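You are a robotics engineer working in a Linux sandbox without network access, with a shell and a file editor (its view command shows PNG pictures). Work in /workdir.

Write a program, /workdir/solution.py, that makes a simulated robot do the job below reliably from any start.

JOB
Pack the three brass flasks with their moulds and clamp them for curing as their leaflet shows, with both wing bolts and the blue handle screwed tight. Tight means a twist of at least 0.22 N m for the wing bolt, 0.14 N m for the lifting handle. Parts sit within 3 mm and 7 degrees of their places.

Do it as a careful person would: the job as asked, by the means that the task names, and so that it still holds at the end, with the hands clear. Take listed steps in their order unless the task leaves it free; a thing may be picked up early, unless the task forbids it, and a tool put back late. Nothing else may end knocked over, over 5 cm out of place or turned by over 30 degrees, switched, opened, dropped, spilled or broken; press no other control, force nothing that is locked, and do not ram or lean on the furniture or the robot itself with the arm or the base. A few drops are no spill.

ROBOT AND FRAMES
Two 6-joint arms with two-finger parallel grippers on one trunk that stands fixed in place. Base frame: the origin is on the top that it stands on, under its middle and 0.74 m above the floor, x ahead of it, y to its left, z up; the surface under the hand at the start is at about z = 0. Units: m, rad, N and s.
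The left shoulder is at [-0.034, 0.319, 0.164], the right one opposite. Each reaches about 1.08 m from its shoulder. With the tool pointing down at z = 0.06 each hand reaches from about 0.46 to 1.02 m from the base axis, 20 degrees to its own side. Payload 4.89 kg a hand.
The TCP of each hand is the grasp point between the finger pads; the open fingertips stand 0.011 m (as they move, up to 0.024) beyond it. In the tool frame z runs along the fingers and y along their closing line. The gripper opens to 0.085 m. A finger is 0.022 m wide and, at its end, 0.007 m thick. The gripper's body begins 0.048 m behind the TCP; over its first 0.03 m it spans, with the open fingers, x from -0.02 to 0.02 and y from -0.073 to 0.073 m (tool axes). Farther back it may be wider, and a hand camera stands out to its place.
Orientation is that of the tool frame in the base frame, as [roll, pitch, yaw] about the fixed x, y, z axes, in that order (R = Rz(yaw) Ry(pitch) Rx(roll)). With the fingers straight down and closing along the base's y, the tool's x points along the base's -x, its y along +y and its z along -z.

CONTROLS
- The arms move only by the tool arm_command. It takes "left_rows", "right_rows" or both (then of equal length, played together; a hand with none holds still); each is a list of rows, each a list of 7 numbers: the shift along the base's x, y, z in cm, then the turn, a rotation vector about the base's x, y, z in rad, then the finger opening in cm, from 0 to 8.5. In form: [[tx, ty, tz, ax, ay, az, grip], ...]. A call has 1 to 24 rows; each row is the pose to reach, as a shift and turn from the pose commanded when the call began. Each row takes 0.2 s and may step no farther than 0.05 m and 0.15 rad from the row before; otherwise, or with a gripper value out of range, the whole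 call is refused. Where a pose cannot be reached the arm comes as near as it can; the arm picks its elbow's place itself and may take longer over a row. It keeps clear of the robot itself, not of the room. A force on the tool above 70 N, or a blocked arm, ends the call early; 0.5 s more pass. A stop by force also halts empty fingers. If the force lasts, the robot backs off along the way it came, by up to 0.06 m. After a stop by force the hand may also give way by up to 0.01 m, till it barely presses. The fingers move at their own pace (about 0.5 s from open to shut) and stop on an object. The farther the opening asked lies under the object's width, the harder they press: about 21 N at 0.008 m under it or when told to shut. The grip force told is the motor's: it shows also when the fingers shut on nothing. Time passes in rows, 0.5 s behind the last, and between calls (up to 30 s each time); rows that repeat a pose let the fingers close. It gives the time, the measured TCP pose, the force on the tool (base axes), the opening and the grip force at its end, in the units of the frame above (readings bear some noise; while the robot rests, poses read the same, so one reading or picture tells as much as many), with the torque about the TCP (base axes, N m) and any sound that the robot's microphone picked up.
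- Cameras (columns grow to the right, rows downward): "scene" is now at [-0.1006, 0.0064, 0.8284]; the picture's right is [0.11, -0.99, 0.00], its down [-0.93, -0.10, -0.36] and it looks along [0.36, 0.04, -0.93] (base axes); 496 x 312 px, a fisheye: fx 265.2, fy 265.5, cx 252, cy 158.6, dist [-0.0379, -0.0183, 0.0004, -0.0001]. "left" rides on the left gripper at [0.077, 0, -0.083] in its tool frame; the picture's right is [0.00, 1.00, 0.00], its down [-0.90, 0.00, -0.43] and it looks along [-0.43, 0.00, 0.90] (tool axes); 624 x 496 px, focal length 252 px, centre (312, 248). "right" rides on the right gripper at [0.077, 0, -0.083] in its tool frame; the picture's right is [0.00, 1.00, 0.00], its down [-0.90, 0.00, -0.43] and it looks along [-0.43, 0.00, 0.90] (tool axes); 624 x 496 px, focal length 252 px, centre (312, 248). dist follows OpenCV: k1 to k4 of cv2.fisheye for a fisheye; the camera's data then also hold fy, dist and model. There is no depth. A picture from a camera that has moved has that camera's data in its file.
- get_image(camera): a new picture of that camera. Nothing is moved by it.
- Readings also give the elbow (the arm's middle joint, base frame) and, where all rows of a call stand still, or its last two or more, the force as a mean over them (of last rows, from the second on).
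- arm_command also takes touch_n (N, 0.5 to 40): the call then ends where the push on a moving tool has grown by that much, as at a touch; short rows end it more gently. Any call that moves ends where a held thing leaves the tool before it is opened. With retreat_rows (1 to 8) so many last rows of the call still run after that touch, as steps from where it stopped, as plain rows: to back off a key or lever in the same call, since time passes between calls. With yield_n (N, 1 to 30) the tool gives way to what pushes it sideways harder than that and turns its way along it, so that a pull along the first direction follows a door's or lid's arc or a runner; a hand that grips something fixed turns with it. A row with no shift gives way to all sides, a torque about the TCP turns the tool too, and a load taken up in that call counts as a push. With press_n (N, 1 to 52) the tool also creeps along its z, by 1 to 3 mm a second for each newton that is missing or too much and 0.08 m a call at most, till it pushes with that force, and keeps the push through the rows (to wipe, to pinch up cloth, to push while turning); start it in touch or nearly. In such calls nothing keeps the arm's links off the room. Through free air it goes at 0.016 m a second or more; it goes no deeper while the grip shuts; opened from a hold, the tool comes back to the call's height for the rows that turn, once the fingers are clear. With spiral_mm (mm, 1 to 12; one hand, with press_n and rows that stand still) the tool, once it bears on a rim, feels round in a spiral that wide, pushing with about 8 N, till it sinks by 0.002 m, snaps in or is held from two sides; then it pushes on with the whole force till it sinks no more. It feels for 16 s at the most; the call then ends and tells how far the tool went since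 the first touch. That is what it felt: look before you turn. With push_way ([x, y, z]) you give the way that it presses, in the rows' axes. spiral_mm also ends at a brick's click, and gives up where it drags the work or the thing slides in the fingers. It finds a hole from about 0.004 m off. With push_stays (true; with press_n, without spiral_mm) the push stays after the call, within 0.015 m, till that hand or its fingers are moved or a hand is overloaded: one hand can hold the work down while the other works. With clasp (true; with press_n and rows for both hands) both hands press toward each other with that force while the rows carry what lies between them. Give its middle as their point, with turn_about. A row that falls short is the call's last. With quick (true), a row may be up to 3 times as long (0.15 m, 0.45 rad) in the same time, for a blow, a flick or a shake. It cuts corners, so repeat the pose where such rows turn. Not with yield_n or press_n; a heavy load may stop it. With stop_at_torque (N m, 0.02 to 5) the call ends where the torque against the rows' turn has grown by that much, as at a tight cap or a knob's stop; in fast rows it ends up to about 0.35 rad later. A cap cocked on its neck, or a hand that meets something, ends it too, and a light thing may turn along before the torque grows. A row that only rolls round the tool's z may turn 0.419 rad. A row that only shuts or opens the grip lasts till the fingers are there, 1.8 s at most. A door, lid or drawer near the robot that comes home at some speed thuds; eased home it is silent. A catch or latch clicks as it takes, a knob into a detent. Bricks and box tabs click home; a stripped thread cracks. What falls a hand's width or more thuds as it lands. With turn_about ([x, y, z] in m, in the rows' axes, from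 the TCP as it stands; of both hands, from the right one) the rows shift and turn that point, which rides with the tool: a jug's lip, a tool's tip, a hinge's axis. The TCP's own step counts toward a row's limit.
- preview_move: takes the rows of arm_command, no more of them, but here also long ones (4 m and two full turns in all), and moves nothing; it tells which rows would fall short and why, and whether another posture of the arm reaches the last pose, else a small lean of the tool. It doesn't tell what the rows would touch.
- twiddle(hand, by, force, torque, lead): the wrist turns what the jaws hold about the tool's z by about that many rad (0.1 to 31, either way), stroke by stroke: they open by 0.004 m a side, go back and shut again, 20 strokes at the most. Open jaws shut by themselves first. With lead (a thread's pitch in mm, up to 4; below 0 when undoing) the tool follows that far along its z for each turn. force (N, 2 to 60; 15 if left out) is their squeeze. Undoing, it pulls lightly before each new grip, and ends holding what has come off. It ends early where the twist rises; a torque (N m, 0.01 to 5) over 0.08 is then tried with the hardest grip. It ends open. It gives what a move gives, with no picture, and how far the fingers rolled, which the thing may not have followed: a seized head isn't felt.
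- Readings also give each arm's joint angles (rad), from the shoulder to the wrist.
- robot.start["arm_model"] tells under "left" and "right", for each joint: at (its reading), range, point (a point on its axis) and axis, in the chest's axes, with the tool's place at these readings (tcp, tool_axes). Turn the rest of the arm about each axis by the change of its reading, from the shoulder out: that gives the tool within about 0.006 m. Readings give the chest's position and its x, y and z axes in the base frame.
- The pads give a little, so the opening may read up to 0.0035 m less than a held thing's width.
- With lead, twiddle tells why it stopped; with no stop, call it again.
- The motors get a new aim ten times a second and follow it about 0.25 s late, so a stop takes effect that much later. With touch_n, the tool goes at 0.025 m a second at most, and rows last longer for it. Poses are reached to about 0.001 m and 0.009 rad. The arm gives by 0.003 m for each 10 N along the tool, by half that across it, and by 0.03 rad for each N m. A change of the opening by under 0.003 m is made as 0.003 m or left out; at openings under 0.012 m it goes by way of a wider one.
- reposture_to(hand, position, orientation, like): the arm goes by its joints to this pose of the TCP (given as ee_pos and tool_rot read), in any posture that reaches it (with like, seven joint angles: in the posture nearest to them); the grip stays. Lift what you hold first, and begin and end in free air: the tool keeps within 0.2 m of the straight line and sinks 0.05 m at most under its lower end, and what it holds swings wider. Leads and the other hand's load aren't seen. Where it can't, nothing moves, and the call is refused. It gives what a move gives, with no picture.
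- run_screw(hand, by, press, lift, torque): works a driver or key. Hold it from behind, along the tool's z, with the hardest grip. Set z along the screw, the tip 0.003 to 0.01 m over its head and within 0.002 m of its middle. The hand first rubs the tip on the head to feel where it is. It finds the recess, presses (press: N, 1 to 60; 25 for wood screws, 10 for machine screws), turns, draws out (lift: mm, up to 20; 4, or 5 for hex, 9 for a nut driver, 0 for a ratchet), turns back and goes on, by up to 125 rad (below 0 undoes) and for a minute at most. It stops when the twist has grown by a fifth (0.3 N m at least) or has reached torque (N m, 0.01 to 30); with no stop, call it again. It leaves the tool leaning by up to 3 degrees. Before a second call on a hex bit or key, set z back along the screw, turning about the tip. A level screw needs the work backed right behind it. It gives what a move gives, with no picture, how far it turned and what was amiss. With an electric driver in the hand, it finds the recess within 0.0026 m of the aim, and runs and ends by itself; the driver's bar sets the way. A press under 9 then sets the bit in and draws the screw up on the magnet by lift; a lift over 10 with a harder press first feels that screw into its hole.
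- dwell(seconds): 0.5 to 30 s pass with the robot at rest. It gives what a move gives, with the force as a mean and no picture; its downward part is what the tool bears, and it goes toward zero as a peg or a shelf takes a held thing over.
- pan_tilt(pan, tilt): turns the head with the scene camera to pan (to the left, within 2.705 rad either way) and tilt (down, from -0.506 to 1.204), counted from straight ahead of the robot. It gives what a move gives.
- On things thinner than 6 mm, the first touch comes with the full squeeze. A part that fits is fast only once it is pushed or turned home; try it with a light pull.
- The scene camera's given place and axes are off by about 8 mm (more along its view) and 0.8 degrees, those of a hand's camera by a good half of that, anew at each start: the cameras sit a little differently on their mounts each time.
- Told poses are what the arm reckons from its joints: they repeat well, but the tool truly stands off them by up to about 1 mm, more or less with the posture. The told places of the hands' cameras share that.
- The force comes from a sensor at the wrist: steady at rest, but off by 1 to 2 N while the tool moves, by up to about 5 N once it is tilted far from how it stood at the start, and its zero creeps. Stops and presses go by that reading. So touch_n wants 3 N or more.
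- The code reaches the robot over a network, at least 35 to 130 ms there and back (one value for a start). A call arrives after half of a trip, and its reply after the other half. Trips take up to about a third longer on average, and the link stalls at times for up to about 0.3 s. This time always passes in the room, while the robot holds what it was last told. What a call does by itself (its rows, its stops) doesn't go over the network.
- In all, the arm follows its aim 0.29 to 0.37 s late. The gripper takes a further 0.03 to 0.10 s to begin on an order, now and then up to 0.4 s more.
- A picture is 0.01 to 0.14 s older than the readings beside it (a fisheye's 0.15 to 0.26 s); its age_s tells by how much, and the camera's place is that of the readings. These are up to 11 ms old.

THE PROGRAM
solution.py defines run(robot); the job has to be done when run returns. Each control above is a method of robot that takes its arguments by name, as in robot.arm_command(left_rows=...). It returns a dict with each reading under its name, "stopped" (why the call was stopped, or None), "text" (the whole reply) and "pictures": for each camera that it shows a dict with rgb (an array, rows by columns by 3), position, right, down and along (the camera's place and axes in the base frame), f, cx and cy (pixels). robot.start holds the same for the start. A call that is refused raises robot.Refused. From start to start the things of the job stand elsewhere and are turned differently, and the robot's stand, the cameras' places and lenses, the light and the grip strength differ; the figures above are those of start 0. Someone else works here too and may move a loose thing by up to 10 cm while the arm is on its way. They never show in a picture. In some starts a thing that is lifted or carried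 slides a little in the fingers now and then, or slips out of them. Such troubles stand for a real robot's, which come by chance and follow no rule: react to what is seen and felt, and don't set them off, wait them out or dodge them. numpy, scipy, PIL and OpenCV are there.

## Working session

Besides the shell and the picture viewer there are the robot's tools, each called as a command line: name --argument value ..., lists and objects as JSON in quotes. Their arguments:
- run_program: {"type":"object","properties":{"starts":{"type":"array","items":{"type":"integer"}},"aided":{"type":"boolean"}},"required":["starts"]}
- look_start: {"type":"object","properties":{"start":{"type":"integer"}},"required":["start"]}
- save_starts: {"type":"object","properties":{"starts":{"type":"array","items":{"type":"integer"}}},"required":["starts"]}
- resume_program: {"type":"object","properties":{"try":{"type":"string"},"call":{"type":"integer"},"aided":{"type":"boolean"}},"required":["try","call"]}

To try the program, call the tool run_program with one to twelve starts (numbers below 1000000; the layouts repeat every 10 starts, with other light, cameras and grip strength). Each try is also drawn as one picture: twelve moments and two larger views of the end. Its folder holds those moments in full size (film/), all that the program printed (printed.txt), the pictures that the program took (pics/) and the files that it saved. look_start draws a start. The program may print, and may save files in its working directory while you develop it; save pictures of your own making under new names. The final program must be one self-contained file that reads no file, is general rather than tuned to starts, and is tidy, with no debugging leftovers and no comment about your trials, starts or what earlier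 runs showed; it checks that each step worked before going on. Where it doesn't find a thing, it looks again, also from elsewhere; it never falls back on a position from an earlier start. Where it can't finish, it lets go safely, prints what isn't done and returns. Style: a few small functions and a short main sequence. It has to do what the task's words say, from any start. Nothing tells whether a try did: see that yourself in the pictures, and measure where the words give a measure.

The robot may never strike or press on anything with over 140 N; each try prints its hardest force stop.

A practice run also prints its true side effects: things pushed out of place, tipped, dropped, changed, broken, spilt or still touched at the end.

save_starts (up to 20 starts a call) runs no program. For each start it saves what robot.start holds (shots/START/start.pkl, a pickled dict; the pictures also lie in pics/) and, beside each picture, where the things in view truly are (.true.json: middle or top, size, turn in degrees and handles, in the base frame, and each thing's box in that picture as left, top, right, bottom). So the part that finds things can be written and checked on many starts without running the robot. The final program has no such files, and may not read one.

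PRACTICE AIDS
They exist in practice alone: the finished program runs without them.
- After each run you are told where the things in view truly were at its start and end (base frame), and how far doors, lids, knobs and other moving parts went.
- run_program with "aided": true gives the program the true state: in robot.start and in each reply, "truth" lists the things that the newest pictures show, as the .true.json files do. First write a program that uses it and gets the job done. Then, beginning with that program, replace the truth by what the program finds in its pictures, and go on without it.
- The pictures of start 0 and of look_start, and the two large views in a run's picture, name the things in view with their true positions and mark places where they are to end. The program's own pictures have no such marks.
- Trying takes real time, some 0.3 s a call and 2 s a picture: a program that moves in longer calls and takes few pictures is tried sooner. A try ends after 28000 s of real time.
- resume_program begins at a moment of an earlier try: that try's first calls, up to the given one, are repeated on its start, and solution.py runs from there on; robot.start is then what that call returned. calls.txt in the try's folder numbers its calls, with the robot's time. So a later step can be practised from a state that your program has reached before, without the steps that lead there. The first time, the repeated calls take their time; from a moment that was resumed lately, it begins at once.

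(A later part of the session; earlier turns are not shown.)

```bash
cd /workdir/dev; cat p3_vision.py
```

```text
# ---------------------------------------------------------------- seeing

CAMERA = shift(0.0768, 0, -0.0831) @ turn("y", -0.4443) @ turn("z", np.pi / 2)

# How far a pose is trusted before a fit: shifts and turns along the thing's own axes.
UPRIGHT = np.array([0.005, 0.005, 1e-5, 1e-4, 1e-4, 0.1])
LEANING = np.array([0.004, 0.004, 2e-4, 0.02, 0.02, 0.1])
AS_GRIPPED = np.array([0.004, 5e-4, 1e-5, 0.005, 1e-4, 0.005])
SLID = np.array([5e-5, 5e-4, 0.004, 0.005, 1e-4, 0.005])
SWUNG = np.array([0.004, 5e-4, 1e-5, 0.005, 0.1, 0.005])
SLIPPED = np.array([0.004, 5e-4, 0.004, 0.005, 0.1, 0.005])
TUMBLED = np.array([0.006, 0.006, 0.006, 0.2, 0.2, 0.2])
MOUNT = np.array([0.008, 0.008, 0.008, 0.015, 0.015, 0.015, 0.001])


def gleam(colours, width):
    """Brings out what is narrow and brighter than its surroundings, as a steel rod is."""
    disc = cv2.getStructuringElement(cv2.MORPH_ELLIPSE, (width, width))
    return cv2.morphologyEx(cv2.GaussianBlur(colours[..., 0].copy(), (0, 0), 0.8), cv2.MORPH_TOPHAT, disc)


def told_pose(picture):
    pose = shift(*picture["position"])
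    pose[:3, :3] = Rotation.from_matrix(np.c_[picture["right"], picture["down"], picture["along"]]).as_matrix()
    return pose


class View:
    """A picture of a hand camera. `mount` is its arm's correction: six for the camera, one for the table's height."""

    def __init__(self, picture, mount, opening, camera=CAMERA):
        self.focus, self.centre, self.mount = picture["f"], np.array([picture["cx"], picture["cy"]]), mount
        self.told, self.camera = told_pose(picture), camera
        self.clear = np.zeros(picture["rgb"].shape[:2], "u1")
        self.clear[4:-4, 4:-4] = 1
        spheres = hand_spheres(opening)
        for point, radius in zip(apply(inv(camera @ twist(mount)), spheres[:, :3]), spheres[:, 3]):
            if point[2] > radius + 0.005:
                pixel = np.int32(self.centre + self.focus * point[:2] / point[2])
                cv2.circle(self.clear, pixel.tolist(), int(self.focus * radius / point[2]) + 2, 0, -1)
        rgb = np.log(cv2.GaussianBlur(picture["rgb"].astype("f4"), (0, 0), 0.6) + 12)
        red, green, blue = cv2.split(rgb - np.median(rgb[::4, ::4][self.clear[::4, ::4] > 0], axis=0))
        self.colours = np.dstack([(red + green + blue) / 3, (red - blue) * 1.2, (red + blue - 2 * green) * 0.6])
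        self.highlights = {RED: np.maximum(np.exp(red) - 1.1 * np.exp(green), 0), STEEL: gleam(self.colours, 13)}

    def highlight(self, colour):
        """A picture in which what has a colour is bright."""
        if colour not in self.highlights:
            self.highlights[colour] = 0.4 * self.colours @ unit(np.multiply(colour, [1e-4, 1, 1])).astype("f4")
        return self.highlights[colour]

    @property
    def pose(self):
        return shift(z=self.mount[6]) @ self.told @ twist(self.mount)

    @property
    def tool(self):
        return shift(z=self.mount[6]) @ self.told @ inv(self.camera)

    def pixels(self, points):
        local = apply(inv(self.pose), points)
        return (self.centre + self.focus * local[..., :2] / np.maximum(local[..., 2:], 1e-3)).astype("f4")

    def shows(self, points):
        return cv2.remap(self.clear, np.atleast_2d(self.pixels(points))[None], None, cv2.INTER_NEAREST)[0] > 0

    def without(self, things):
        """The view, blind where the edges of some things show."""
        view = copy.copy(self)
        view.clear = self.clear.copy()
        for thing in things:
            for pixel in self.pixels(thing.points[visible_edges(self, thing, things)]):
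                cv2.circle(view.clear, np.int32(pixel + 0.5).tolist(), 2, 0, -1)
        return view


def hidden(solids, points, eye, skin):
    """Which points have a solid, thinned by skin, between them and the eye."""
    near = solids[..., :3] @ points.T + solids[..., 3:] + skin
    far = (solids[..., :3] @ eye + solids[..., 3] + skin)[..., None]
    crossing = near / np.where(near == far, 1e-12, near - far)
    enter = np.where(near > 0, np.where(far > 0, 2, crossing), 0).max(1)
    leave = np.where(far > 0, np.where(near > 0, -1, crossing), 1).min(1)
    return (enter < leave).any(0)


def facing(edges, rays):
    """Which edges show along the rays to the eye, if nothing hides them."""
    one, other = ((rays * edges[:, k:k + 3]).sum(1) > 1e-6 for k in (6, 9))
    return np.where(edges[:, 12] > 0, one ^ other, one | other)


def visible_edges(view, thing, scene):
    """The indices of the thing's edge points that the view should show."""
    edges, eye = thing.kind.edges, view.pose[:3, 3]
    own_eye = apply(inv(thing.pose), eye)
    points = thing.points
    index = np.flatnonzero(facing(edges, own_eye - edges[:, :3]) & view.shows(points))
    index = index[~hidden(thing.kind.solids, edges[index, :3], own_eye, 3e-4)]
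    ray = unit(eye - points.mean(0))
    for other in scene:
        if other is not thing and len(index) and norm(np.cross(other.place - points.mean(0), ray)) < 0.2:
            index = index[~hidden(other.solids, points[index], eye, 2e-4)]
    return index


def match_edges(view, thing, points, tangents, reach):
    """Looks across each edge for a step in colour; gives the normals, the steps' offsets and their strengths."""
    pixels, kind = view.pixels(points), thing.kind
    along = unit(view.pixels(points + tangents * MM) - pixels)
    across = along[:, ::-1] * [1, -1]
    steps = np.arange(-reach - 1, reach + 1.01, 0.5)
    grid = pixels[:, None, None] + steps[:, None, None] * across[:, None, None] \
        + np.array([[-1.5], [0], [1.5]]) * along[:, None, None]
    image = view.highlight(kind.colour) if kind.by_outline else view.colours
    samples = cv2.remap(image, grid.reshape(len(points), -1, 2).astype("f4"), None, cv2.INTER_CUBIC,
                        borderMode=cv2.BORDER_REPLICATE).reshape(*grid.shape[:3], -1).mean(2)
    rises, inward = samples[:, 2:] - samples[:, :-2], np.sign(((view.pixels(thing.middle) - pixels) * across).sum(1))
    slope = np.maximum(rises[..., 0] * inward[:, None], 0) if kind.by_outline else norm(rises, axis=2)
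    before, here, after, steps = slope[:, :-2], slope[:, 1:-1], slope[:, 2:], steps[2:-2]
    peaks = here * ((here >= before) & (here > after))
    best = np.arange(len(points)), np.argmax(np.sqrt(peaks) * np.exp(-0.8 * (steps / reach) ** 2), axis=1)
    between = (before - after)[best] / np.minimum((before - 2 * here + after)[best], -1e-6)
    return across, steps[best[1]] + 0.25 * np.clip(between, -1, 1), peaks[best]


def matches(view, thing, index, reach):
    """Offsets (px) and strengths of the picture's edges, and how they change with the thing's pose and the mount."""
    own, camera = thing.kind.edges[index], view.pose
    points = apply(thing.pose, own[:, :3])
    across, offsets, strengths = match_edges(view, thing, points, own[:, 3:6] @ thing.pose[:3, :3].T, reach)
    local = apply(inv(camera), points)
    in_camera = np.c_[across, -(across * local[:, :2]).sum(1) / local[:, 2]] * view.focus / local[:, 2:]
    in_base = in_camera @ camera[:3, :3].T
    in_thing = in_base @ thing.pose[:3, :3]
    return offsets, strengths, np.c_[in_thing, np.cross(own[:, :3] - thing.kind.points.mean(0), in_thing),
                                     -in_camera, -np.cross(local, in_camera), -in_base[:, 2]]


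def fit(views, things, trust, scene=(), reaches=(7, 7, 5, 4, 3, 2, 2), mount=None):
    """Moves the things, and the camera's mount if given, till their edges lie on those in the views."""
    starts, count = [thing.pose for thing in things], 6 * len(things)
    stiffness = np.r_[np.tile(trust, len(things)), MOUNT * (1e-6 if mount is None else 1)] ** -2.0
    state = np.r_[np.zeros(count), np.zeros(7) if mount is None else mount]
    for turn_no, reach in enumerate(reaches):
        if turn_no % 3 == 0:
            seen = [(view, k, visible_edges(view, thing, scene)) for view in views for k, thing in enumerate(things)]
        normal, pull = np.diag(stiffness), -stiffness * state
        for view, k, index in seen:
            if len(index) >= 8:
                offsets, strengths, slopes = matches(view, things[k], index, reach)
                weights = strengths ** 2 / (strengths ** 2 + 0.05 ** 2) / (1 + (offsets / (0.3 * reach)) ** 2)
                columns = np.r_[6 * k:6 * k + 6, count:count + 7]
                normal[np.ix_(columns, columns)] += slopes.T @ (slopes * weights[:, None])
                pull[columns] += slopes.T @ (weights * offsets)
        state += np.linalg.solve(normal, pull)
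        for thing, start, step in zip(things, starts, state[:count].reshape(-1, 6)):
            middle = thing.kind.points.mean(0)
            thing.pose = start @ shift(*middle) @ twist(step) @ shift(*-middle)
        if mount is not None:
            mount[:] = state[count:]


def fit_mount(views, things, scene, mount):
    """Fits a camera's mount together with some things, over and over till it has settled."""
    for _ in range(5):
        before = mount.copy()
        fit(views, things, UPRIGHT, scene, (12, 12, 9, 9, 7, 6, 5, 4, 3, 2, 2), mount)
        if np.abs(mount - before).max() < 0.0005:
            break


def support(views, thing, scene=()):
    """The share of the thing's edges that the views bear out, 0 to 1; near views count most."""
    found = total = 0.0
    for view in views:
        index = visible_edges(view, thing, scene)
        if len(index) >= 8:
            offsets, strengths, slopes = matches(view, thing, index, 2)
            weights = (slopes[:, :3] ** 2).sum(1)
            found += weights @ (np.minimum(strengths / 0.06, 1) * np.exp(-offsets ** 2))
            total += weights.sum()
    return found / max(total, 1e-9)


# ---------------------------------------------------------------- finding

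CELL = 0.002
TABLE = np.stack(np.meshgrid(np.arange(0.0, 0.68, CELL), np.arange(-0.82, 0.32, CELL), indexing="ij"), axis=-1)


def mosaic(views, height):
    """The views seen from above at a height and blended: colours, and edges as doubled-angle vectors."""
    points = np.dstack([TABLE, np.full(TABLE.shape[:2], height)])
    total, weights = 0.0, 1e-3
    for view in views:
        pixels, rays = view.pixels(points), view.pose[:3, 3] - points
        colours = cv2.remap(view.colours, pixels, None, cv2.INTER_LINEAR)
        dx, dy = (cv2.Sobel(colours, cv2.CV_32F, *order, scale=0.125) for order in ((0, 1), (1, 0)))
        edges = np.dstack([(dx ** 2 - dy ** 2).sum(2), (2 * dx * dy).sum(2)])
        edges /= (dx ** 2 + dy ** 2).sum(2, keepdims=True) + 0.03 ** 2
        weight = cv2.remap(view.clear, pixels, None, cv2.INTER_NEAREST) * (rays[..., 2] / (rays ** 2).sum(2)) ** 6
        total, weights = total + np.dstack([colours, edges]) * weight[..., None], weights + weight
    blend = (total / weights[..., None]).astype("f4")
    return blend[..., :3], cv2.GaussianBlur(blend[..., 3:], (0, 0), 0.9)


def correlate(image, points, values):
    """For each cell, the mean of image x values at the points around it."""
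    cells = np.round(points / CELL).astype(int)
    half = np.abs(cells).max()
    kernel = np.zeros((2 * half + 1, 2 * half + 1), "f4")
    np.add.at(kernel, tuple((cells + half).T), values / len(points))
    return cv2.filter2D(image, -1, kernel, borderType=cv2.BORDER_CONSTANT)


def proposals(views, kind, rest, count):
    """The likeliest poses of a kind that lies as `rest` does, each with how well its colour agrees."""
    edges = kind.edges[facing(kind.edges, rest[2, :3]) & ~hidden(kind.solids, kind.points, 9 * rest[2, :3], 3e-4)]
    points, tangents = apply(rest, edges[:, :3]), edges[:, 3:6] @ rest[:3, :3].T
    radii = norm(points[:, :2], axis=1)
    height = points[radii.argmax(), 2]
    level = np.abs(points[:, 2] - height) < 0.008
    points, angles = points[level, :2], 2 * np.arctan2(tangents[level, 1], tangents[level, 0])
    colours, steps = mosaic(views, height)
    spread = np.r_[0.4, [0.12 + 0.22 * norm(kind.colour[1:])] * 2]
    alike = np.exp(-0.5 * (((colours - kind.colour) / spread) ** 2).sum(2)).astype("f4")
    if kind is silhouette(BOLT):
        alike *= np.minimum(gleam(colours, 7) / 0.12, 1)
    step = np.pi if kind.is_round and rest[2, 2] > 0.9 else min(0.008 / radii.max(), 0.3)
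    scores, tints, yaws = [], [], np.arange(0, np.pi, step / 2 if kind is silhouette(BOLT) else step)
    for yaw in yaws:
        turned = points @ turn("z", yaw)[:2, :2].T
        tint = correlate(alike, turned * 0.92, 1.0)
        if not kind.is_round:
            middle = correlate(alike, turned * 0.3, 1.0)
            tint *= 1 - middle if kind.hollow else np.sqrt(np.abs(middle))
        outline = correlate(steps[..., 0].copy(), turned, -np.cos(angles + 2 * yaw)) \
            + correlate(steps[..., 1].copy(), turned, -np.sin(angles + 2 * yaw))
        scores.append(outline * tint)
        tints.append(tint)
    scores = np.array(scores)
    best = scores.max(0)
    peaks = np.argwhere((best == cv2.dilate(best, np.ones((15, 15)))) & (best > 0.02))
    found = []
    for i, j in sorted(peaks, key=lambda cell: -best[tuple(cell)])[:count]:
        k = scores[:, i, j].argmax()
        found.append((Thing(kind, shift(*TABLE[i, j]) @ turn("z", yaws[k] - np.pi) @ rest), tints[k][i, j]))
    return found


IN_RACK = {HANDLE: shift(z=0.027), BOLT: shift(z=0.004)}


def identify(views, kinds):
    """Finds things of the listed kinds; each place goes to the kind that fits it best. Bolts may hide the handle in some views."""
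    rated = []
    for kind in dict.fromkeys(kinds):
        for some in [[view] for view in views] if kind is HANDLE else [views]:
            for thing, tint in proposals(some, kind, IN_RACK.get(kind, np.eye(4)), 7 if kind.colour[1] > 0.7 else 4):
                fit(views, [thing], UPRIGHT, reaches=(5, 5, 4, 3, 2))
                rated.append((support(views, thing) * min(1.0, tint / 0.45), thing))
    found, wanted = [], list(kinds)
    for score, thing in sorted(rated, key=lambda pair: -pair[0]):
        if score > 0.33 and thing.kind in wanted and all(norm((thing.place - other.place)[:2]) > 0.025 for other in found):
            found.append(thing)
            wanted.remove(thing.kind)
    return found


def standing(kind):
    """The trust in the pose of a part that stands upright; a bolt may lean in its hole."""
    return LEANING if kind is BOLT else UPRIGHT


def best_fit(views, kind, poses, trust, scene):
    """The thing that the views bear out best, fitted from each of the poses, and its support."""
    things = [Thing(kind, pose) for pose in poses]
    for thing in things:
        fit(views, [thing], trust, scene)
    return max(((thing, support(views, thing, scene)) for thing in things), key=lambda pair: pair[1])


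def resting(kind, attitude):
    """The pose in which a part lies on the table in some attitude, with its middle over the origin."""
    return shift(*-apply(attitude, kind.middle)[:2], -apply(attitude, kind.points)[:, 2].min()) @ attitude


def doubt(views, thing):
    """How much speaks against a part's top being where the pose has it, for parts whose edges do not tell."""
    if thing.kind not in MOULDS:
        return float(thing.pose[2, 2] < {UPPER: 0, SPRING: 0, BOLT: -0.7}.get(thing.kind, -np.inf))
    teeth, colour = apply(thing.pose, np.linspace((-0.006, 0, 0.022), (0.006, 0, 0.022), 5)), thing.kind.colour
    tints = [cv2.remap(view.highlight(colour), view.pixels(teeth)[None], None, cv2.INTER_LINEAR).mean() for view in views
             if unit(view.pose[:3, 3] - thing.place) @ thing.pose[:3, 2] > 0.2 and view.shows(teeth).all()]
    return np.median(tints) / (0.4 * norm(colour[1:])) - 0.55 if tints else 0.0


def variants(guess, body):
    """Poses from which to fit a part, given its silhouette's; a bolt's wings may be anywhere, and it may lean in its hole."""
    if guess.kind is not BOLT:
        return [guess.pose, body.pose]
    leaning = [guess.nudged(twist([-0.03 * y, 0.03 * x, 0.004, x, y, 0])) for x, y in circle(4 * DEG, count=8)]
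    shafts = [guess.pose, *leaning, *(body.nudged(shift(z=z * MM)) for z in range(-42, 43, 6))]
    return [shaft @ turn("z", spin * DEG) for shaft in shafts for spin in range(0, 180, 30)]


KICKS = np.random.default_rng(0).normal(size=(60, 6))


class Search:
    """Views in which a part is sought that may lie anyhow among the known things of a scene."""

    def __init__(self, views, scene):
        self.views, self.scene, self.unexplained = views, scene, [view.without(scene) for view in views]

    def rating(self, thing):
        """The thing's support by edges that the scene does not explain, less the share of it that is under the table.

        It counts the less, the fewer such edges would show.
        """
        shown = sum(len(visible_edges(view, thing, self.scene)) for view in self.unexplained)
        whole = sum(len(visible_edges(view, thing, ())) for view in self.views)
        weight = min(1.0, 2.5 * shown / (whole + 1))
        return support(self.unexplained, thing, self.scene) * weight - np.mean(thing.points[:, 2] < -0.001)

    def guesses(self, kind, poses, earlier):
        """Where a part may be, best first: at one of the poses, or where earlier views showed no such thing."""
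        shape, levels = silhouette(kind), (0, 0.017, 0.034, poses[-1][2, 3])
        things, scores = [Thing(shape, pose) for pose in poses], {}
        for attitude, z in itertools.product((np.eye(4), turn("y", np.pi / 2), turn("x", np.pi / 2)), levels):
            things += [thing for thing, _ in proposals(self.views, shape, shift(z=z) @ resting(shape, attitude), 8)]
        for k, thing in enumerate(things):
            fit(self.views, [thing], TUMBLED, reaches=(9, 7, 5, 4, 3, 2))
            scores[thing] = self.rating(thing) - (0.1 if k < len(poses) else support(earlier, thing))
        return [Thing(kind, thing.pose) for thing in sorted(things, key=scores.get, reverse=True)]

    def refined(self, thing, kicks, reaches):
        """Fits a thing, and again after each of some kicks to the best pose so far; gives the best and its rating."""
        half, best = np.ptp(thing.kind.body, axis=(0, 1)) / 2, -np.inf
        scale = np.r_[0.003 + 0.12 * half, 0.012 / np.hypot(half[[1, 0, 0]], half[[2, 2, 1]])]
        for kick in [np.zeros(6), *kicks * scale]:
            trial = Thing(thing.kind, thing.nudged(twist(kick)))
            fit(self.views, [trial], TUMBLED, self.scene, reaches)
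            if (score := self.rating(trial)) > best:
                thing, best = trial, score
        return thing, best

    def examine(self, guess):
        """How a part lies near a guess: first its silhouette is fitted, then the part, either way up."""
        kind, sides = guess.kind, []
        body, _ = self.refined(Thing(silhouette(kind), guess.pose), KICKS, (12, 8, 5, 3, 2, 2))
        for flip in (np.eye(4), turn("x", np.pi)):
            starts = [Thing(kind, Thing(kind, pose).nudged(flip)) for pose in variants(guess, body)]
            start, _ = max((self.refined(start, KICKS[:0], (3, 3, 2)) for start in starts), key=lambda pair: pair[1])
            sides.append(self.refined(start, 0.2 * KICKS[:12], (4, 3, 2, 2)))
        return max(sides, key=lambda pair: pair[1] - doubt(self.views, pair[0]))[0]

    def settled(self, seen, heights):
        """A part as it was seen, but upright on the table, in the rack or at one of some heights if that fits as well."""
        kind, least = seen.kind, support(self.views, seen, self.scene) - 0.06
        for z in [IN_RACK[kind][2, 3], *heights, seen.place[2]] if kind in IN_RACK else [0, *heights]:
            upright = shift(*seen.middle[:2], z) @ turn("z", heading(seen.pose))
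            start = shift(z=z - seen.place[2]) @ seen.pose if kind is BOLT else upright
            thing, score = best_fit(self.views, kind, [start], standing(kind), self.scene)
            tilt, miss = norm(seen.pose[:3, 2] - UP), abs(z - seen.place[2])
            if tilt < 2.5 * DEG and miss < 0.0018 or score > least and tilt < 11 * DEG and miss < 0.006:
                return thing
        return Thing(kind, seen.pose, has_fallen=True)


def rack_round(views, handle):
    """The grey rack shows poorly from afar, so it is sought round the blue handle that stands in its middle."""
    poses = [shift(*handle.place[:2]) @ turn("z", -yaw) for yaw in np.arange(0, np.pi, 10 * DEG)]
    return best_fit(views, RACK, poses, UPRIGHT * [0.3, 0.3, 1, 1, 1, 1], [handle])


def steps_across(brightness, frame, gaps, along):
    """How the table's brightness changes along a frame's x, on a grid in that frame."""
    x, y = np.meshgrid(gaps, along, indexing="ij")
    cells = ((apply(frame, np.dstack([x, y, 0 * x]))[..., :2] - TABLE[0, 0]) / CELL).astype("f4")
    band = cv2.remap(brightness, cells[..., ::-1], None, cv2.INTER_LINEAR, borderMode=cv2.BORDER_REPLICATE)
    return band[2:] - band[:-2]


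def boundary(brightness, middle, yaws, least):
    """The nearest long straight edge on the table beyond `least`, as a frame on it with x pointing outward."""
    gaps, along = np.arange(least, least + 0.25, CELL), np.arange(-0.14, 0.14, 0.005)
    frames = [shift(*middle) @ turn("z", yaw) for yaw in yaws]
    steps = [np.abs(np.median(steps_across(brightness, frame, gaps, along), axis=1)) for frame in frames]
    strongest = np.max(steps, axis=0)
    peaks = np.flatnonzero((strongest > 0.5 * strongest.max()) & (strongest >= np.roll(strongest, -1)))
    return frames[np.argmax(steps, axis=0)[peaks[0]]] @ shift(x=gaps[peaks[0] + 1])


def right_end(brightness, frame, length):
    """The y in its frame at which an edge of some length begins that has something bright behind it."""
    along = np.arange(-length, length, CELL)
    steps = np.clip(steps_across(brightness, frame, (-0.006, 0, 0.006), along)[0], 0, 0.15)
    return along[np.convolve(steps, np.ones(round(length / CELL)), "valid").argmax()]
```

```bash
cd /workdir/dev; cat p1_geometry.py p2_shapes.py
```

```text
"""Packs three dental flasks and clamps them, as the FLASK CLAMP leaflet shows.

Parts are found and measured by fitting edge models to the hand cameras' pictures; the same
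models serve to plan grasps and paths. Poses are 4 x 4 matrices in the base frame, in metres.
"""
import collections
import contextlib
import copy
import functools
import itertools

import cv2
import numpy as np
from scipy.spatial.distance import cdist
from scipy.spatial.transform import Rotation

MM = 0.001
DEG = np.pi / 180
UP = np.array([0.0, 0.0, 1.0])


class Failed(Exception):
    """A step did not work."""


class NoWay(Failed):
    """The arm cannot get there safely."""


# ---------------------------------------------------------------- geometry

def shift(x=0.0, y=0.0, z=0.0):
    pose = np.eye(4)
    pose[:3, 3] = x, y, z
    return pose


def turn(axis, angle):
    i, j = {"x": (1, 2), "y": (2, 0), "z": (0, 1)}[axis]
    pose = np.eye(4)
    pose[i, i] = pose[j, j] = np.cos(angle)
    pose[j, i], pose[i, j] = np.sin(angle), -np.sin(angle)
    return pose


def twist(step):
    """The pose of a six-vector: a shift and a rotation vector."""
    pose = shift(*step[:3])
    pose[:3, :3] = Rotation.from_rotvec(step[3:6]).as_matrix()
    return pose


def moved(pose, step):
    """The pose shifted, and turned about its own origin, along the base's axes."""
    return shift(*pose[:3, 3]) @ twist(step) @ shift(*-pose[:3, 3]) @ pose


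def offset(start, end):
    """The six-vector that moves one pose to another."""
    return np.r_[end[:3, 3] - start[:3, 3], Rotation.from_matrix(end[:3, :3] @ start[:3, :3].T).as_rotvec()]


def apply(pose, points):
    return points @ pose[:3, :3].T + pose[:3, 3]


def carried(pose, spheres):
    return np.c_[apply(pose, spheres[:, :3]), spheres[:, 3]]


def grown(spheres, margin):
    return spheres + [0, 0, 0, margin]


def heading(pose):
    return np.arctan2(pose[1, 0], pose[0, 0])


def unit(vectors):
    return vectors / np.maximum(norm(vectors, axis=-1, keepdims=True), 1e-12)


def pointing_down(yaw, tilt=0.0):
    """Tool axes with the camera on the side of yaw and the fingertips tilted away from it."""
    return turn("z", yaw) @ turn("y", tilt) @ turn("x", np.pi)


norm, inv = np.linalg.norm, np.linalg.inv


# ---------------------------------------------------------------- the arms

SHOULDER = np.array([0.06, -0.42, 0.164])
UPPER_ARM, FOREARM, SIDE_OFFSET, WRIST, TOOL = 0.425, 0.392, 0.134, 0.1, 0.242
TOOL_AT_ZERO = np.array([[-1.0, 0, 0, 0], [0, 0, 1, TOOL], [0, 1, 0, 0], [0, 0, 0, 1]])
MIRROR = {"right": np.eye(4), "left": np.diag([1.0, -1, 1, 1])}
JOINT_LOW = np.array([-2.0, -1.5, 0.25, -1.0, 0.5, -2.98])
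JOINT_HIGH = np.array([2.0, 1.85, 2.8, 4.6, 2.64, 2.98])


def forward(side, joints):
    """The tool's pose, and spheres (x, y, z, radius) round the arm's links."""
    shoulder = MIRROR[side] @ shift(*SHOULDER) @ turn("z", joints[0]) @ turn("y", joints[1])
    elbow = shoulder @ shift(z=UPPER_ARM) @ turn("y", joints[2])
    wrist = elbow @ shift(z=FOREARM) @ turn("y", -joints[3])
    tool = wrist @ shift(WRIST, SIDE_OFFSET) @ turn("x", -joints[4]) @ turn("y", joints[5]) @ TOOL_AT_ZERO
    return tool @ MIRROR[side], np.vstack([carried(*link) for link in zip((shoulder, elbow, wrist), LINKS)])


def inverse(side, pose):
    """The joint angles for a pose of the tool, elbow up; None where it is out of reach."""
    centre = shift(*-SHOULDER) @ MIRROR[side] @ pose @ MIRROR[side] @ inv(TOOL_AT_ZERO)
    radius = norm(centre[:2, 3])
    if radius < SIDE_OFFSET + 0.02:
        return None
    pan = np.arctan2(centre[1, 3], centre[0, 3]) - np.arcsin(SIDE_OFFSET / radius)
    local = turn("z", -pan) @ centre
    pitch = np.arctan2(-local[0, 1], -local[2, 1])
    out, up = local[0, 3] - WRIST * np.cos(pitch), local[2, 3] + WRIST * np.sin(pitch)
    cosine = (out ** 2 + up ** 2 - UPPER_ARM ** 2 - FOREARM ** 2) / (2 * UPPER_ARM * FOREARM)
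    bend = np.arccos(np.clip(cosine, -1, 1))
    lift = np.arctan2(out, up) - np.arctan2(FOREARM * np.sin(bend), UPPER_ARM + FOREARM * cosine)
    joints = np.array([pan, lift, bend, lift + bend - pitch, np.arccos(np.clip(local[1, 1], -1, 1)),
                       np.arctan2(-local[1, 0], local[1, 2])])
    return joints if (joints > JOINT_LOW).all() and (joints < JOINT_HIGH).all() else None


def beads(start, end, count):
    """Spheres in a row, from and to (x, y, z, radius) in mm."""
    return np.linspace(start, end, count) * MM


LINKS = [np.vstack([beads((0, 40, 0, 62), (0, 150, 0, 62), 4), beads((0, 138, 50, 50), (0, 138, 400, 50), 8)]),
         np.vstack([beads((0, 10, 0, 60), (0, 150, 0, 60), 4), beads((0, 7, 50, 42), (0, 7, 390, 42), 9)]),
         np.vstack([beads((0, -15, 0, 42), (0, 130, 0, 42), 5), beads((-20, 134, 0, 42), (110, 134, 0, 42), 5)])]


def fingertip(opening):
    """How far the fingertips stand beyond the TCP."""
    return np.sqrt(0.0575 ** 2 - (opening / 2 - 0.0056) ** 2) - 0.033


@functools.lru_cache
def hand_spheres(opening):
    """Spheres round the fingers, their links, the gripper's body and the camera, in the tool frame."""
    gap, tip = opening / 2 / MM, fingertip(opening) / MM
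    knuckle, elbow = (gap + 25, tip - 51), (55 + min(gap, 25) * 0.3, -60 - gap * 0.55)
    rows = [beads((0, 0, -118, 40), (0, 0, -260, 42), 7), beads((0, -22, -72, 21), (0, 22, -72, 21), 3),
            beads((81, -5, -97, 22), (81, 5, -97, 22), 2), beads((45, 0, -118, 9), (62, 0, -110, 9), 2),
            beads((-42, 0, -92, 19), (-42, 0, -110, 19), 2)]
    for s in (-1, 1):
        rows += [beads((x, s * (gap + 3.5), tip - 3, 3.5), (x, s * (gap + 3.5), tip - 36, 3.5), 6) for x in (-8, 0, 8)]
        for x in (-1, 1):
            rows += [beads((7 * x, s * (gap + 9), tip - 12, 4.5), (9 * x, s * (gap + 10), tip - 44, 6), 5),
                     beads((11 * x, s * knuckle[0], knuckle[1], 8), (11 * x, s * elbow[0], elbow[1], 8), 5),
                     beads((12 * x, s * (gap + 7), tip - 50, 8), (12 * x, s * 13, -78, 8), 4)]
    return np.vstack(rows)


# ---------------------------------------------------------------- the parts, in mm

def rounded(a, b, r):
    angles = np.concatenate([np.linspace(k, k + 1, 5) for k in range(4)]) * np.pi / 2
    corners = np.repeat([[1, 1], [-1, 1], [-1, -1], [1, -1]], 5, axis=0) * [a - r, b - r]
    return corners + r * np.c_[np.cos(angles), np.sin(angles)]


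def circle(r, x=0.0, count=20):
    angles = np.arange(count) * 2 * np.pi / count
    return np.c_[x + r * np.cos(angles), r * np.sin(angles)]


def prism(outline, low, high=None, axes=(0, 1, 2)):
    """The two end faces of an extruded outline; with one height, the rim of a hole or a pocket."""
    return np.array([np.c_[outline, np.full(len(outline), z)][:, axes] for z in (low, high) if z is not None]) * MM


def planes_of(faces):
    """Twenty side planes and two end planes (normal, -distance) of a convex prism."""
    low, high = faces
    axis = unit(high[0] - low[0])
    sides = unit(np.cross(np.roll(low, -1, axis=0) - low, axis))
    sides *= np.sign(((low - low.mean(0)) * sides).sum())
    pick = np.arange(20) % len(low)
    normals, corners = np.vstack([sides[pick], -axis, axis]), np.vstack([low[pick], low[0], high[0]])
    return np.c_[normals, -(normals * corners).sum(1)]


def edges_of(faces):
    """Rows of: point, tangent, the normals of the two faces that meet there, 1 if it shows only as an outline."""
    first, ahead = faces[0], np.roll(faces, -1, axis=1)
    if len(faces) == 1:
        lines = [(first, ahead[0], UP, UP, 0)]
    else:
        normals = planes_of(faces)[:, :3]
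        sides = normals[:len(first)]
        lines = [(first, ahead[0], sides, normals[20], 0), (faces[1], ahead[1], sides, normals[21], 0),
                 (first, faces[1], sides, np.roll(sides, 1, axis=0), 1)]
    rows = []
    for *vectors, smooth in lines:
        for start, end, one, other in zip(*np.broadcast_arrays(*vectors)):
            count = max(1, round(norm(end - start) / 0.0025))
            rows += [np.r_[start + (k + 0.5) / count * (end - start), unit(end - start), one, other, smooth]
                     for k in range(count)]
    return np.array(rows)


class Kind:
    """A sort of part: its shape, main body first, its colour, its width between the jaws and how low the fingertips may go.

    `by_outline`: only its outline is matched, in a picture that brings out its colour.
    """

    def __init__(self, name, colour, prisms, width=0.0, tip=0.0, hollow=False, is_round=False, by_outline=False):
        self.name, self.colour, self.body, self.width, self.tip = name, colour, prisms[0], width * MM, tip * MM
        self.hollow, self.is_round, self.by_outline = hollow, is_round, by_outline
        self.solids = np.array([planes_of(faces) for faces in prisms if len(faces) == 2])
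        self.edges = np.vstack([edges_of(faces) for faces in prisms])
        self.edges[:, 12] += by_outline
        self.points, self.middle = self.edges[:, :3], self.body.mean((0, 1))


class Thing:
    """A part at a pose. `has_fallen`: it does not stand upright on the table, in the rack or on its seat."""

    def __init__(self, kind, pose, has_fallen=False):
        self.kind, self.pose, self.has_fallen = kind, pose, has_fallen

    @property
    def solids(self):
        return self.kind.solids @ inv(self.pose)

    @property
    def points(self):
        return apply(self.pose, self.kind.points)

    @property
    def place(self):
        return self.pose[:3, 3]

    @property
    def middle(self):
        return apply(self.pose, self.kind.middle)

    def nudged(self, change):
        """Its pose after a change, given in its own axes, about its middle."""
        return self.pose @ shift(*self.kind.middle) @ change @ shift(*-self.kind.middle)


def as_one(things):
    """Several things as one rigid kind, whose frame is the base frame."""
    kind, edges = copy.copy(things[0].kind), []
    for thing in things:
        vectors = thing.kind.edges[:, 3:12].reshape(-1, 3) @ thing.pose[:3, :3].T
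        edges.append(np.c_[thing.points, vectors.reshape(-1, 9), thing.kind.edges[:, 12]])
    kind.solids, kind.edges = np.vstack([thing.solids for thing in things]), np.vstack(edges)
    kind.points, kind.middle = kind.edges[:, :3], things[0].middle
    return kind


@functools.cache
def silhouette(kind):
    """The mere outline of a part's body, which a fit finds from farther off than the part's many edges."""
    return Kind(kind.name, kind.colour, [kind.body], hollow=kind.hollow, is_round=kind.is_round, by_outline=True)


OCTAGON = np.array([(45.8, -8.1), (45.8, 8.1), (27.8, 23.9), (-27.8, 23.9),
                    (-45.8, 8.1), (-45.8, -8.1), (-27.8, -23.9), (27.8, -23.9)])
POCKET, BOSS = rounded(25.3, 15.2, 8.9), rounded(24.7, 14.6, 8.4)
WING = np.array([(-8.2, 132), (8.2, 132), (21.8, 145), (21.8, 152), (19.6, 154.2), (-19.6, 154.2), (-21.8, 152), (-21.8, 145)])
POSTS, RACK_HOLES, PINS = (-60, 60), (-52.2, 52.2), (-38.5, 38.5)
BRASS, STEEL, RED = (-0.25, 0.8, -0.17), (0.0, 0.0, 0.0), (-0.4, 1.0, 0.45)

BASE = Kind("base", STEEL, [prism(rounded(73.8, 35.9, 11.7), 0, 14), prism(POCKET, 14)]
            + [prism(circle(9, x), 14, 62.4) for x in POSTS] + [prism(circle(6.6, x), 62.4) for x in POSTS],
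            width=72, tip=3)
LOWER = Kind("lower half", BRASS, [prism(OCTAGON, 3.1, 18.8), prism(BOSS, 0, 3.1), prism(rounded(30.8, 20.7, 13.2), 18.8)]
             + [prism(circle(2.4, x, 8), 18.8, 29.3) for x in PINS], width=48, tip=5)
UPPER = Kind("upper half", BRASS, [prism(OCTAGON, 0, 17.9), prism(rounded(29.9, 19.9, 12.5), 17.9)]
             + [prism(circle(2.8, x, 8), 17.9) for x in PINS], width=48, tip=3, hollow=True)
LID = Kind("lid", BRASS, [prism(OCTAGON, 3.8, 12.1), prism(rounded(29.3, 19.3, 12), 0, 3.8), prism(POCKET, 12.1)],
           width=48, tip=4.2)
FLASK = (LOWER, UPPER, LID)
MOULD = [prism(rounded(29.65, 19.5, 12.6), 2, 18.7), prism(rounded(28.15, 18, 11.1), 20.7)]
MOULDS = [Kind(f"{name} mould", colour, MOULD, width=38.5, tip=13)
          for name, colour in (("yellow", (0.0, 0.95, -0.28)), ("blue", (0.0, -0.39, 0.08)), ("pink", (0.15, 0.44, 0.16)))]
PLATE = Kind("pressure plate", (-0.8, 0.0, 0.0),
             [prism(rounded(74.5, 18.8, 10.7), 3.2, 14.1), prism(BOSS, 0, 3.2), prism(circle(4.4, 0, 12), 14.1)]
             + [prism(circle(5.9, x, 12), 14.1, 20) for x in POSTS] + [prism(circle(4.5, x, 12), 20) for x in POSTS],
             width=38, tip=4.5)
SPRING = Kind("spring", RED, [prism(circle(10.3), 2.8, 25)], width=20, tip=9, is_round=True, by_outline=True)
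HANDLE = Kind("handle", (-0.4, -1.1, 0.0), [prism(circle(17.2), 41.3, 58), prism(circle(5, 0, 12), 11.5, 41.3),
                                            prism(circle(8.3), 7.5, 9.1), prism(circle(3.8, 0, 12), 0, 7.5)],
              width=34, tip=42, is_round=True)
ROD = [prism(circle(3.8, 0, 12), 0, 130)]
HEAD = [prism(WING, -2.9, 2.9, axes=(2, 0, 1)), prism(circle(6, 0, 12), 132, 145.5), prism(circle(10.7), 130, 132)]
BOLT = Kind("wing bolt", STEEL, ROD + HEAD, width=44, tip=142)
BOLT_HEAD, BOLT_SHAFT = Kind("bolt's head", STEEL, HEAD), Kind("bolt's shaft", STEEL, ROD)
RACK = Kind("rack", STEEL, [prism(rounded(70.1, 22.2, 4.3), 0, 33.6)]
            + [prism(circle(4.3, x, 12), 33.6) for x in (0, *RACK_HOLES)])
```

```bash
cd /workdir/dev; cat p4_motion.py; cat t99.py; cat ed.py; cat resume.sh; cat build.sh
```

```text
# ---------------------------------------------------------------- moving

WIDE, PLAY, SQUEEZE = 0.085, 0.009, 0.008
RISE, PITCH, GIVE, READING_ERROR = 0.055, 0.00125, 0.00033, 0.0016


def holding(load, width):
    """Spheres round the hand and its load."""
    return np.vstack([hand_spheres(width), np.insert(load.points[::6], 3, 0.003, axis=1)])


class Arm:
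    """An arm with its hand and camera.

    `aim`: the pose last commanded; `gripping`: the width gripped; `load`: what is carried, in the tool frame;
    `source`: the thing as it lay before, and the sideways approach by which it was taken;
    `camera`: the camera's told place on the tool, which is the usual one unless it clearly differs.
    """

    def __init__(self, robot, side):
        self.robot, self.side, self.reading = robot, side, robot.start
        self.mount, self.bias, self.out_of_reach = np.zeros(7), np.zeros(3), []
        self.aim, self.opening, self.gripping, self.pushing = self.pose, WIDE, 0.0, 0
        self.load = self.source = None
        away = (inv(self.pose) @ told_pose(robot.start["pictures"][side]) - CAMERA)[:3, 3]
        self.camera = shift(*away * (np.abs(away) > READING_ERROR)) @ CAMERA

    def read(self, name):
        return np.array(self.reading[f"{self.side}_{name}"])

    @property
    def pose(self):
        pose = shift(*self.read("ee_pos") + self.bias + self.mount[6] * UP)
        pose[:3, :3] = Rotation.from_euler("xyz", self.read("tool_rot")).as_matrix()
        return pose

    @property
    def joints(self):
        return np.delete(self.read("joint angles"), 2)

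    @property
    def hand(self):
        return holding(self.load, self.gripping) if self.load else hand_spheres(self.gripping or self.opening)

    def send(self, steps, **options):
        opening = max(self.gripping - SQUEEZE, 0) if self.gripping else self.opening
        rows = [[*(step * [100, 100, 100, 1, 1, 1]).tolist(), 100 * opening] for step in steps]
        self.reading = self.robot.arm_command(**{f"{self.side}_rows": rows}, **options)
        if self.gripping and abs(self.read("grip_width") - self.gripping) > 0.003:
            self.aim, self.load = self.pose, None
            raise Failed(f"the {self.side} hand does not hold its part")
        return self.reading["stopped"]

    def play(self, steps, **stop):
        """Plays six-vectors counted from the aim, and tells whether the stop asked for ended them."""
        way, stopped = steps[-1], self.send(steps, **stop)
        goal = self.aim = moved(self.aim, way)
        if stopped and way.any():
            self.aim = moved(goal, way * (offset(goal, self.pose) @ way) / (way @ way))
        miss = offset(self.aim, self.pose) * [1, 1, not self.pushing, 1, 1, 1]
        if norm(miss[:3]) > 0.005 or norm(miss[3:]) > 0.05 or stopped and not stop:
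            is_held_back = not stopped and norm(self.read("force")) > 10
            self.aim = goal if is_held_back else self.pose
            self.out_of_reach.append(goal)
            raise Failed(stopped or "the hand is held back") if stopped or is_held_back else NoWay("the arm fell short")
        self.aim = moved(self.aim, 0.2 * miss)
        return bool(stopped)

    def close(self, width):
        self.gripping = width
        self.play([np.zeros(6)])

    def open(self):
        self.gripping, self.load = 0.0, None
        self.play([np.zeros(6)])
        self.push(0)

    def push(self, newtons):
        """Bears down on what is gripped, by commanding the hand as far below its aim as the arm gives under that force."""
        more, self.pushing = newtons - self.pushing, newtons
        if more:
            self.send([np.array([0, 0, -GIVE * more, 0, 0, 0])])

    def press(self, **search):
        self.send([np.zeros(6)] * 2, press_n=6, push_way=[0, 0, -1], **search)
        self.aim = self.pose

    def follow(self, poses):
        for first in range(0, len(poses), 24):
            self.play([offset(self.aim, pose) for pose in poses[first:first + 24]])

    def line(self, pose, **stop):
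        way = offset(self.aim, pose)
        count = int(max(norm(way[:3]) / 0.04, norm(way[3:]) / 0.13)) + 1
        return self.play([way * (k + 1) / count for k in range(count)], **stop)

    def roll(self, angle, rise=0.0):
        """Turns clockwise about the vertical."""
        way = np.array([0, 0, rise, 0, 0, -angle])
        self.play([way * share for share in np.linspace(0, 1, int(abs(angle) / 0.41) + 2)[1:]])

    def sweep(self, start, end):
        """Moves along a straight line in joint space."""
        ends = np.linspace(start, end, 25)
        steps = np.array([offset(*pair) for pair in itertools.pairwise(forward(self.side, q)[0] for q in ends)])
        count = int(24 * max(norm(steps[:, :3], axis=1).max() / 0.04, norm(steps[:, 3:], axis=1).max() / 0.125)) + 1
        self.follow([forward(self.side, q)[0] for q in [*np.linspace(start, end, count + 1)[1:], end]])

    def look(self):
        """A new view. The camera's place is told more truly than the tool's, so it corrects the latter."""
        picture = self.robot.get_image(camera=self.side)["pictures"][self.side]
        view = View(picture, self.mount, float(self.read("grip_width")), self.camera)
        self.bias += (view.tool - self.pose)[:3, 3]
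        return view


# ---------------------------------------------------------------- keeping clear

READY = np.array([0.0, 0.0, 0.5, 0.5, np.pi / 2, 0.0])
REST = {"left": READY, "right": np.array([1.2, 0.0, 0.4, 0.4, np.pi / 2, 1.2])}
MAST = np.vstack([beads((0, 0, 0, 52), (0, 0, 60, 52), 3), beads((55, 0, 105, 32), (-60, 0, 105, 40), 5),
                  beads((15, 0, 120, 38), (-240, 0, 730, 38), 18), beads((-100, 0, 840, 85), (-200, 0, 840, 85), 2)])
PEDESTAL = beads((60, -420, 0, 96), (60, -420, 170, 86), 5)
# The controller keeps the fingers' knuckles well away from the foot of either arm.
KNUCKLES, FEET = beads((0, -54, -45, 15), (0, 54, -45, 15), 2), beads((60, -420, 25, 114), (60, 420, 25, 114), 2)
OVERHANG = 0.106
WALL = [(0, 0), (500, 0), (500, 2000), (0, 2000)]
LEVERS = np.array([0.8, 0.8, 0.6, 0.35, 0.3, 0.1])


def ridge(frame, profile, low=-2000, high=2000):
    """A solid with a profile of (x, z) in mm, drawn out along the frame's y."""
    return planes_of(prism(np.array(profile, float), low, high, axes=(0, 2, 1))) @ inv(frame)


def floor(height):
    return ridge(shift(z=height), [(-2000, 0), (2000, 0), (2000, -500), (-2000, -500)])


class Bench:
    """The things on the table, those that are packed, those whose place is unsure, and the solids of the room."""

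    def __init__(self, robot):
        self.left, self.right = self.arms = [Arm(robot, side) for side in ("left", "right")]
        self.things, self.packed, self.unsure, self.first_views = [], [], set(), []
        self.next_seat, self.left_edge = np.eye(4), -np.inf
        self.strokes, self.torques = collections.Counter(), collections.Counter()
        self.room = [floor(0.06), ridge(np.eye(4), [(300, 0), (900, 0), (900, 200), (300, 200)]),
                     ridge(shift(y=-0.53) @ turn("z", -np.pi / 2), WALL)]

    def other(self, arm):
        return self.right if arm is self.left else self.left

    def without(self, *things):
        bench = copy.copy(self)
        bench.things = [thing for thing in self.things if thing not in things]
        return bench

    def gap(self, points):
        """How far some points keep from all things, seen from above."""
        return cdist(points[::3, :2], np.vstack([thing.points[::3, :2] for thing in self.things])).min()

    def loose(self, kind):
        return [thing for thing in self.things if thing.kind is kind and thing not in self.packed]


class Space:
    """All that one arm has to keep clear of, with the other arm where it is or at the given joints."""

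    def __init__(self, bench, arm, other_joints=None, extra=()):
        other = bench.other(arm)
        tool, links = forward(other.side, other.joints if other_joints is None else other_joints)
        self.side, self.out_of_reach, self.pedestal = arm.side, arm.out_of_reach, carried(MIRROR[arm.side], PEDESTAL)
        self.spheres = np.vstack([MAST, carried(MIRROR[other.side], PEDESTAL), grown(links, 0.015),
                                  grown(carried(tool, other.hand), 0.008)])
        self.solids = np.vstack([[*bench.room, *extra], *(thing.solids for thing in bench.things)])

    def pinch(self, joints, hand, margin=0.0):
        """By how much the arm lacks ample room, in mm; infinite where it comes too close to something."""
        if joints is None:
            return np.inf
        tool, links = forward(self.side, joints)
        hand = carried(tool, hand)
        own = np.vstack([hand, links])
        heights = np.maximum(self.solids[..., :3] @ own[:, :3].T + self.solids[..., 3:], 0)
        gaps = np.minimum(np.hypot(heights[:, :20].max(1), heights[:, 20:].max(1)).min(0), apart(own, self.spheres))
        gaps[:len(hand)] = np.minimum(gaps[:len(hand)], apart(hand, np.vstack([self.pedestal, grown(links[:20], 0.022)])))
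        gaps, radii = np.r_[gaps, apart(carried(tool, KNUCKLES), FEET)] - margin, np.r_[own[:, 3], KNUCKLES[:, 3]]
        return np.inf if (gaps < 1.1 * radii).any() else max((1.7 * radii - gaps).max(), 0) / MM

    def pinch_at(self, poses, hand):
        """The worst pinch over tool poses that follow each other without the wrist having to unwind."""
        joints = [inverse(self.side, pose) for pose in poses]
        if any(q is None for q in joints) or np.abs(np.diff(joints, axis=0)).max(initial=0) > 1.5:
            return np.inf
        if any((np.abs(pose - bad) < [0.15, 0.15, 0.15, 0.025]).all() for bad in self.out_of_reach for pose in poses):
            return np.inf
        worst = 0.0
        for q in joints:
            worst = max(worst, self.pinch(q, hand)) if worst < np.inf else worst
        return worst

    def is_free(self, start, end, hand, margin=0.0):
        count = int(span(start, end) / 0.02) + 2
        return all(self.pinch(q, hand, margin) < np.inf for q in np.linspace(start, end, count)[1:])

    def has_exit(self, pose, hand):
        joints = inverse(self.side, pose)
        return any(self.pinch(q, hand, 0.014) < np.inf for q in exits(self, joints, hand))


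def apart(spheres, others):
    """How far the middle of each sphere lies from the nearest of the others."""
    return (cdist(spheres[:, :3], others[:, :3]) - others[:, 3]).min(1)


def span(*joints):
    return (np.abs(np.diff(joints, axis=0)) @ LEVERS).sum()


def exits(space, joints, hand, margin=0.0):
    """The joints themselves and those that can be reached from them by rising or drawing back."""
    tool, upright = forward(space.side, joints)[0], np.r_[joints[0], READY[1:5], joints[5]]
    ways = [inverse(space.side, shift(z=height) @ tool) for height in (0.04, 0.08, 0.13, 0.2)]
    ways += [inverse(space.side, shift(z=0.035) @ tool @ shift(y=aside)) for aside in (-0.035, 0.035)]
    ways += [joints + share * (upright - joints) for share in (0.15, 0.3, 0.6, 1.0)]
    return (tuple(q) for q in [joints, *ways] if q is not None and (q is joints or space.is_free(joints, q, hand, margin)))


def route(bench, arm, goal, end_margin):
    """The shortest of some ways over the things to the goal's joints, with a wide margin if there is one."""
    start, hand = arm.joints, arm.hand
    near, far = Space(bench, arm), Space(bench, arm, extra=[floor(0.028)])
    if near.pinch(goal, hand, end_margin) < np.inf:
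        ends = [list(exits(near, joints, hand, -0.003)) for joints in (start, goal)]
        for margin in (0.014, 0.004):
            is_free = functools.cache(lambda a, b: far.is_free(np.array(a), np.array(b), hand, margin))
            firsts, lasts = ([q for q in end if is_free(q, q)] for end in ends)
            ways = [(a, *hub, b) for a in firsts for b in lasts for hub in ([], [tuple(READY)])]
            for way in sorted(ways, key=lambda way: span(start, *way, goal)):
                if all(is_free(*leg) for leg in itertools.pairwise(way)):
                    return [start, *way, goal]
        arm.out_of_reach.append(forward(arm.side, goal)[0])
    raise NoWay(f"the {arm.side} arm finds no free way")


def swing(bench, arm, goal, margin=0.0):
    for leg in itertools.pairwise(route(bench, arm, goal, margin)):
        if span(*leg):
            arm.sweep(*leg)


def travel(bench, arm, pose, margin=-0.002):
    swing(bench, arm, inverse(arm.side, pose), margin)


def rest(bench, arm):
    if span(arm.joints, REST[arm.side]) > 0.03 and not arm.load:
        swing(bench, arm, REST[arm.side])
        arm.opening = WIDE
# regression set of examine calls: (run, calls of near views, kind, sought index, pose)
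from rl import *
import re,lib
def num(s): return np.array(s.split(),float)/1000
def cases(run):
    L=looks(run); ks=sorted(L); lines=open(f'../runs/{run}/log.txt').read().splitlines(); out=[]
    for i,l in enumerate(lines):
        m=re.match(r'\s*(\d+)\s+\S+ examine (.*?) (\d) views (\S+) at \[(.*?)\] tilt (\d+)',l)
        if not m: continue
        c,name,n,s,mid,tilt=int(m[1]),m[2],int(m[3]),float(m[4]),num(m[5]),int(m[6])
        near=[k for k in ks if k<=c][-n:]; T=scene_of(L[near[0]]); acc='find_again' in lines[i+1] and 'FAILED' not in lines[i+1]
        st=max(f for f in glob.glob(f'../runs/{run}/state*.pkl') if int(f[-8:-4])<=c); S=pickle.load(open(st,'rb'))
        nxt=next((x for x in lines[i:] if 'find_again' in x),'')
        f=re.search(r'from \[(.*?)\]',nxt); U=[p[:3,3] for _,nm,p in S['unsure'] if nm==name]
        frm=num(f[1]) if f else U[0] if U else mid
        same=[t for t in T if t.kind.name==name]; t=next((t for t in same if norm(t.place-frm)<.002),None)
        out.append(dict(run=run,call=c,near=near,name=name,scene=[(x.kind.name,x.pose) for x in T if x is not t],mid=mid,tilt=tilt,logged=s,acc=acc,looks=[L[k] for k in near]))
    return out
def start_of(c,V,sc):
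    kind=KINDS[c['name']]; best=[]
    for yaw in range(0,360,30):
      for side in ((0,) if kind.is_round or kind is BOLT or not 8<c['tilt']<172 else (0,90)):
        p=shift(*c['mid'])@turn('z',yaw*DEG)@turn('y',c['tilt']*DEG)@turn('z',side*DEG)@shift(*-kind.middle); t=Thing(silhouette(kind),p)
        fit(V,[t],TUMBLED*[.3,.3,.3,1,1,1],sc,(9,7,5,4,3,2)); best.append((support(V,t,sc),t.pose))
    return max(best,key=lambda x:x[0])[1]
if __name__=='__main__':
    res=[]
    for run in sys.argv[2:]:
        for c in cases(run)[:9]:
            V=[view_of(l) for l in c['looks']]; sc=[Thing(KINDS[n],p) for n,p in c['scene']]; c['guess']=start_of(c,V,sc)
            t,s=examine(V,Thing(KINDS[c['name']],c['guess']),sc); c['pose'],c['s']=t.pose,s; res.append(c)
            print(run,c['call'],c['name'],c['acc'],c['logged'],'%.2f'%s,'d%.0f'%(1000*norm(t.middle-c['mid'])),flush=True)
            pickle.dump(res,open(f'../tmp/ex{sys.argv[1]}.pkl','wb'))
def sub(f,a,b,n=1):
    s=open(f).read(); assert s.count(a)>=1,(f,a); open(f,'w').write(s.replace(a,b) if n==0 else s.replace(a,b,n))
def between(f,a,b,new):
    s=open(f).read(); i=s.index(a); j=s.index(b,i) if b else len(s); open(f,'w').write(s[:i]+new+s[j:])
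P1,P2,P3,P4,P5,P6='p1_geometry.py p2_shapes.py p3_vision.py p4_motion.py p5_survey.py p6_job.py'.split()
# resume.sh RUN STATE_NO CALL [extra.py]
cd /workdir/dev; python3 -c "
import base64,pickle,glob,json,cv2,numpy as np,os
from PIL import Image
st=pickle.load(open('../runs/$1/state%04d.pkl'%$2,'rb')); s='$1'.split('_')[1]
run=[r for r in sorted(glob.glob('../runs/*_'+s)) if os.path.exists(r+'/log.txt') and 'recognise' in open(r+'/log.txt').read()[:200]][-1]
F=sorted(f for f in glob.glob(run+'/pics/*left.png') if not os.path.basename(f).startswith('000'))[:6]
st['pics']=[dict(json.load(open(f[:-3]+'json')),rgb=cv2.imencode('.jpg',np.array(Image.open(f).convert('RGB')),[1,80])[1].tobytes()) for f in F]
print('_resume(%r,$3)'%base64.b64encode(pickle.dumps(st)))" > _res.py; bash build.sh hooks.py _res.py $4
cd /workdir/dev; cat p1_geometry.py p2_shapes.py p3_vision.py p4_motion.py p5_survey.py p6_job.py $* > ../solution.py; python3 -m py_compile ../solution.py && wc -l ../solution.py; rm -rf ../__pycache__
```

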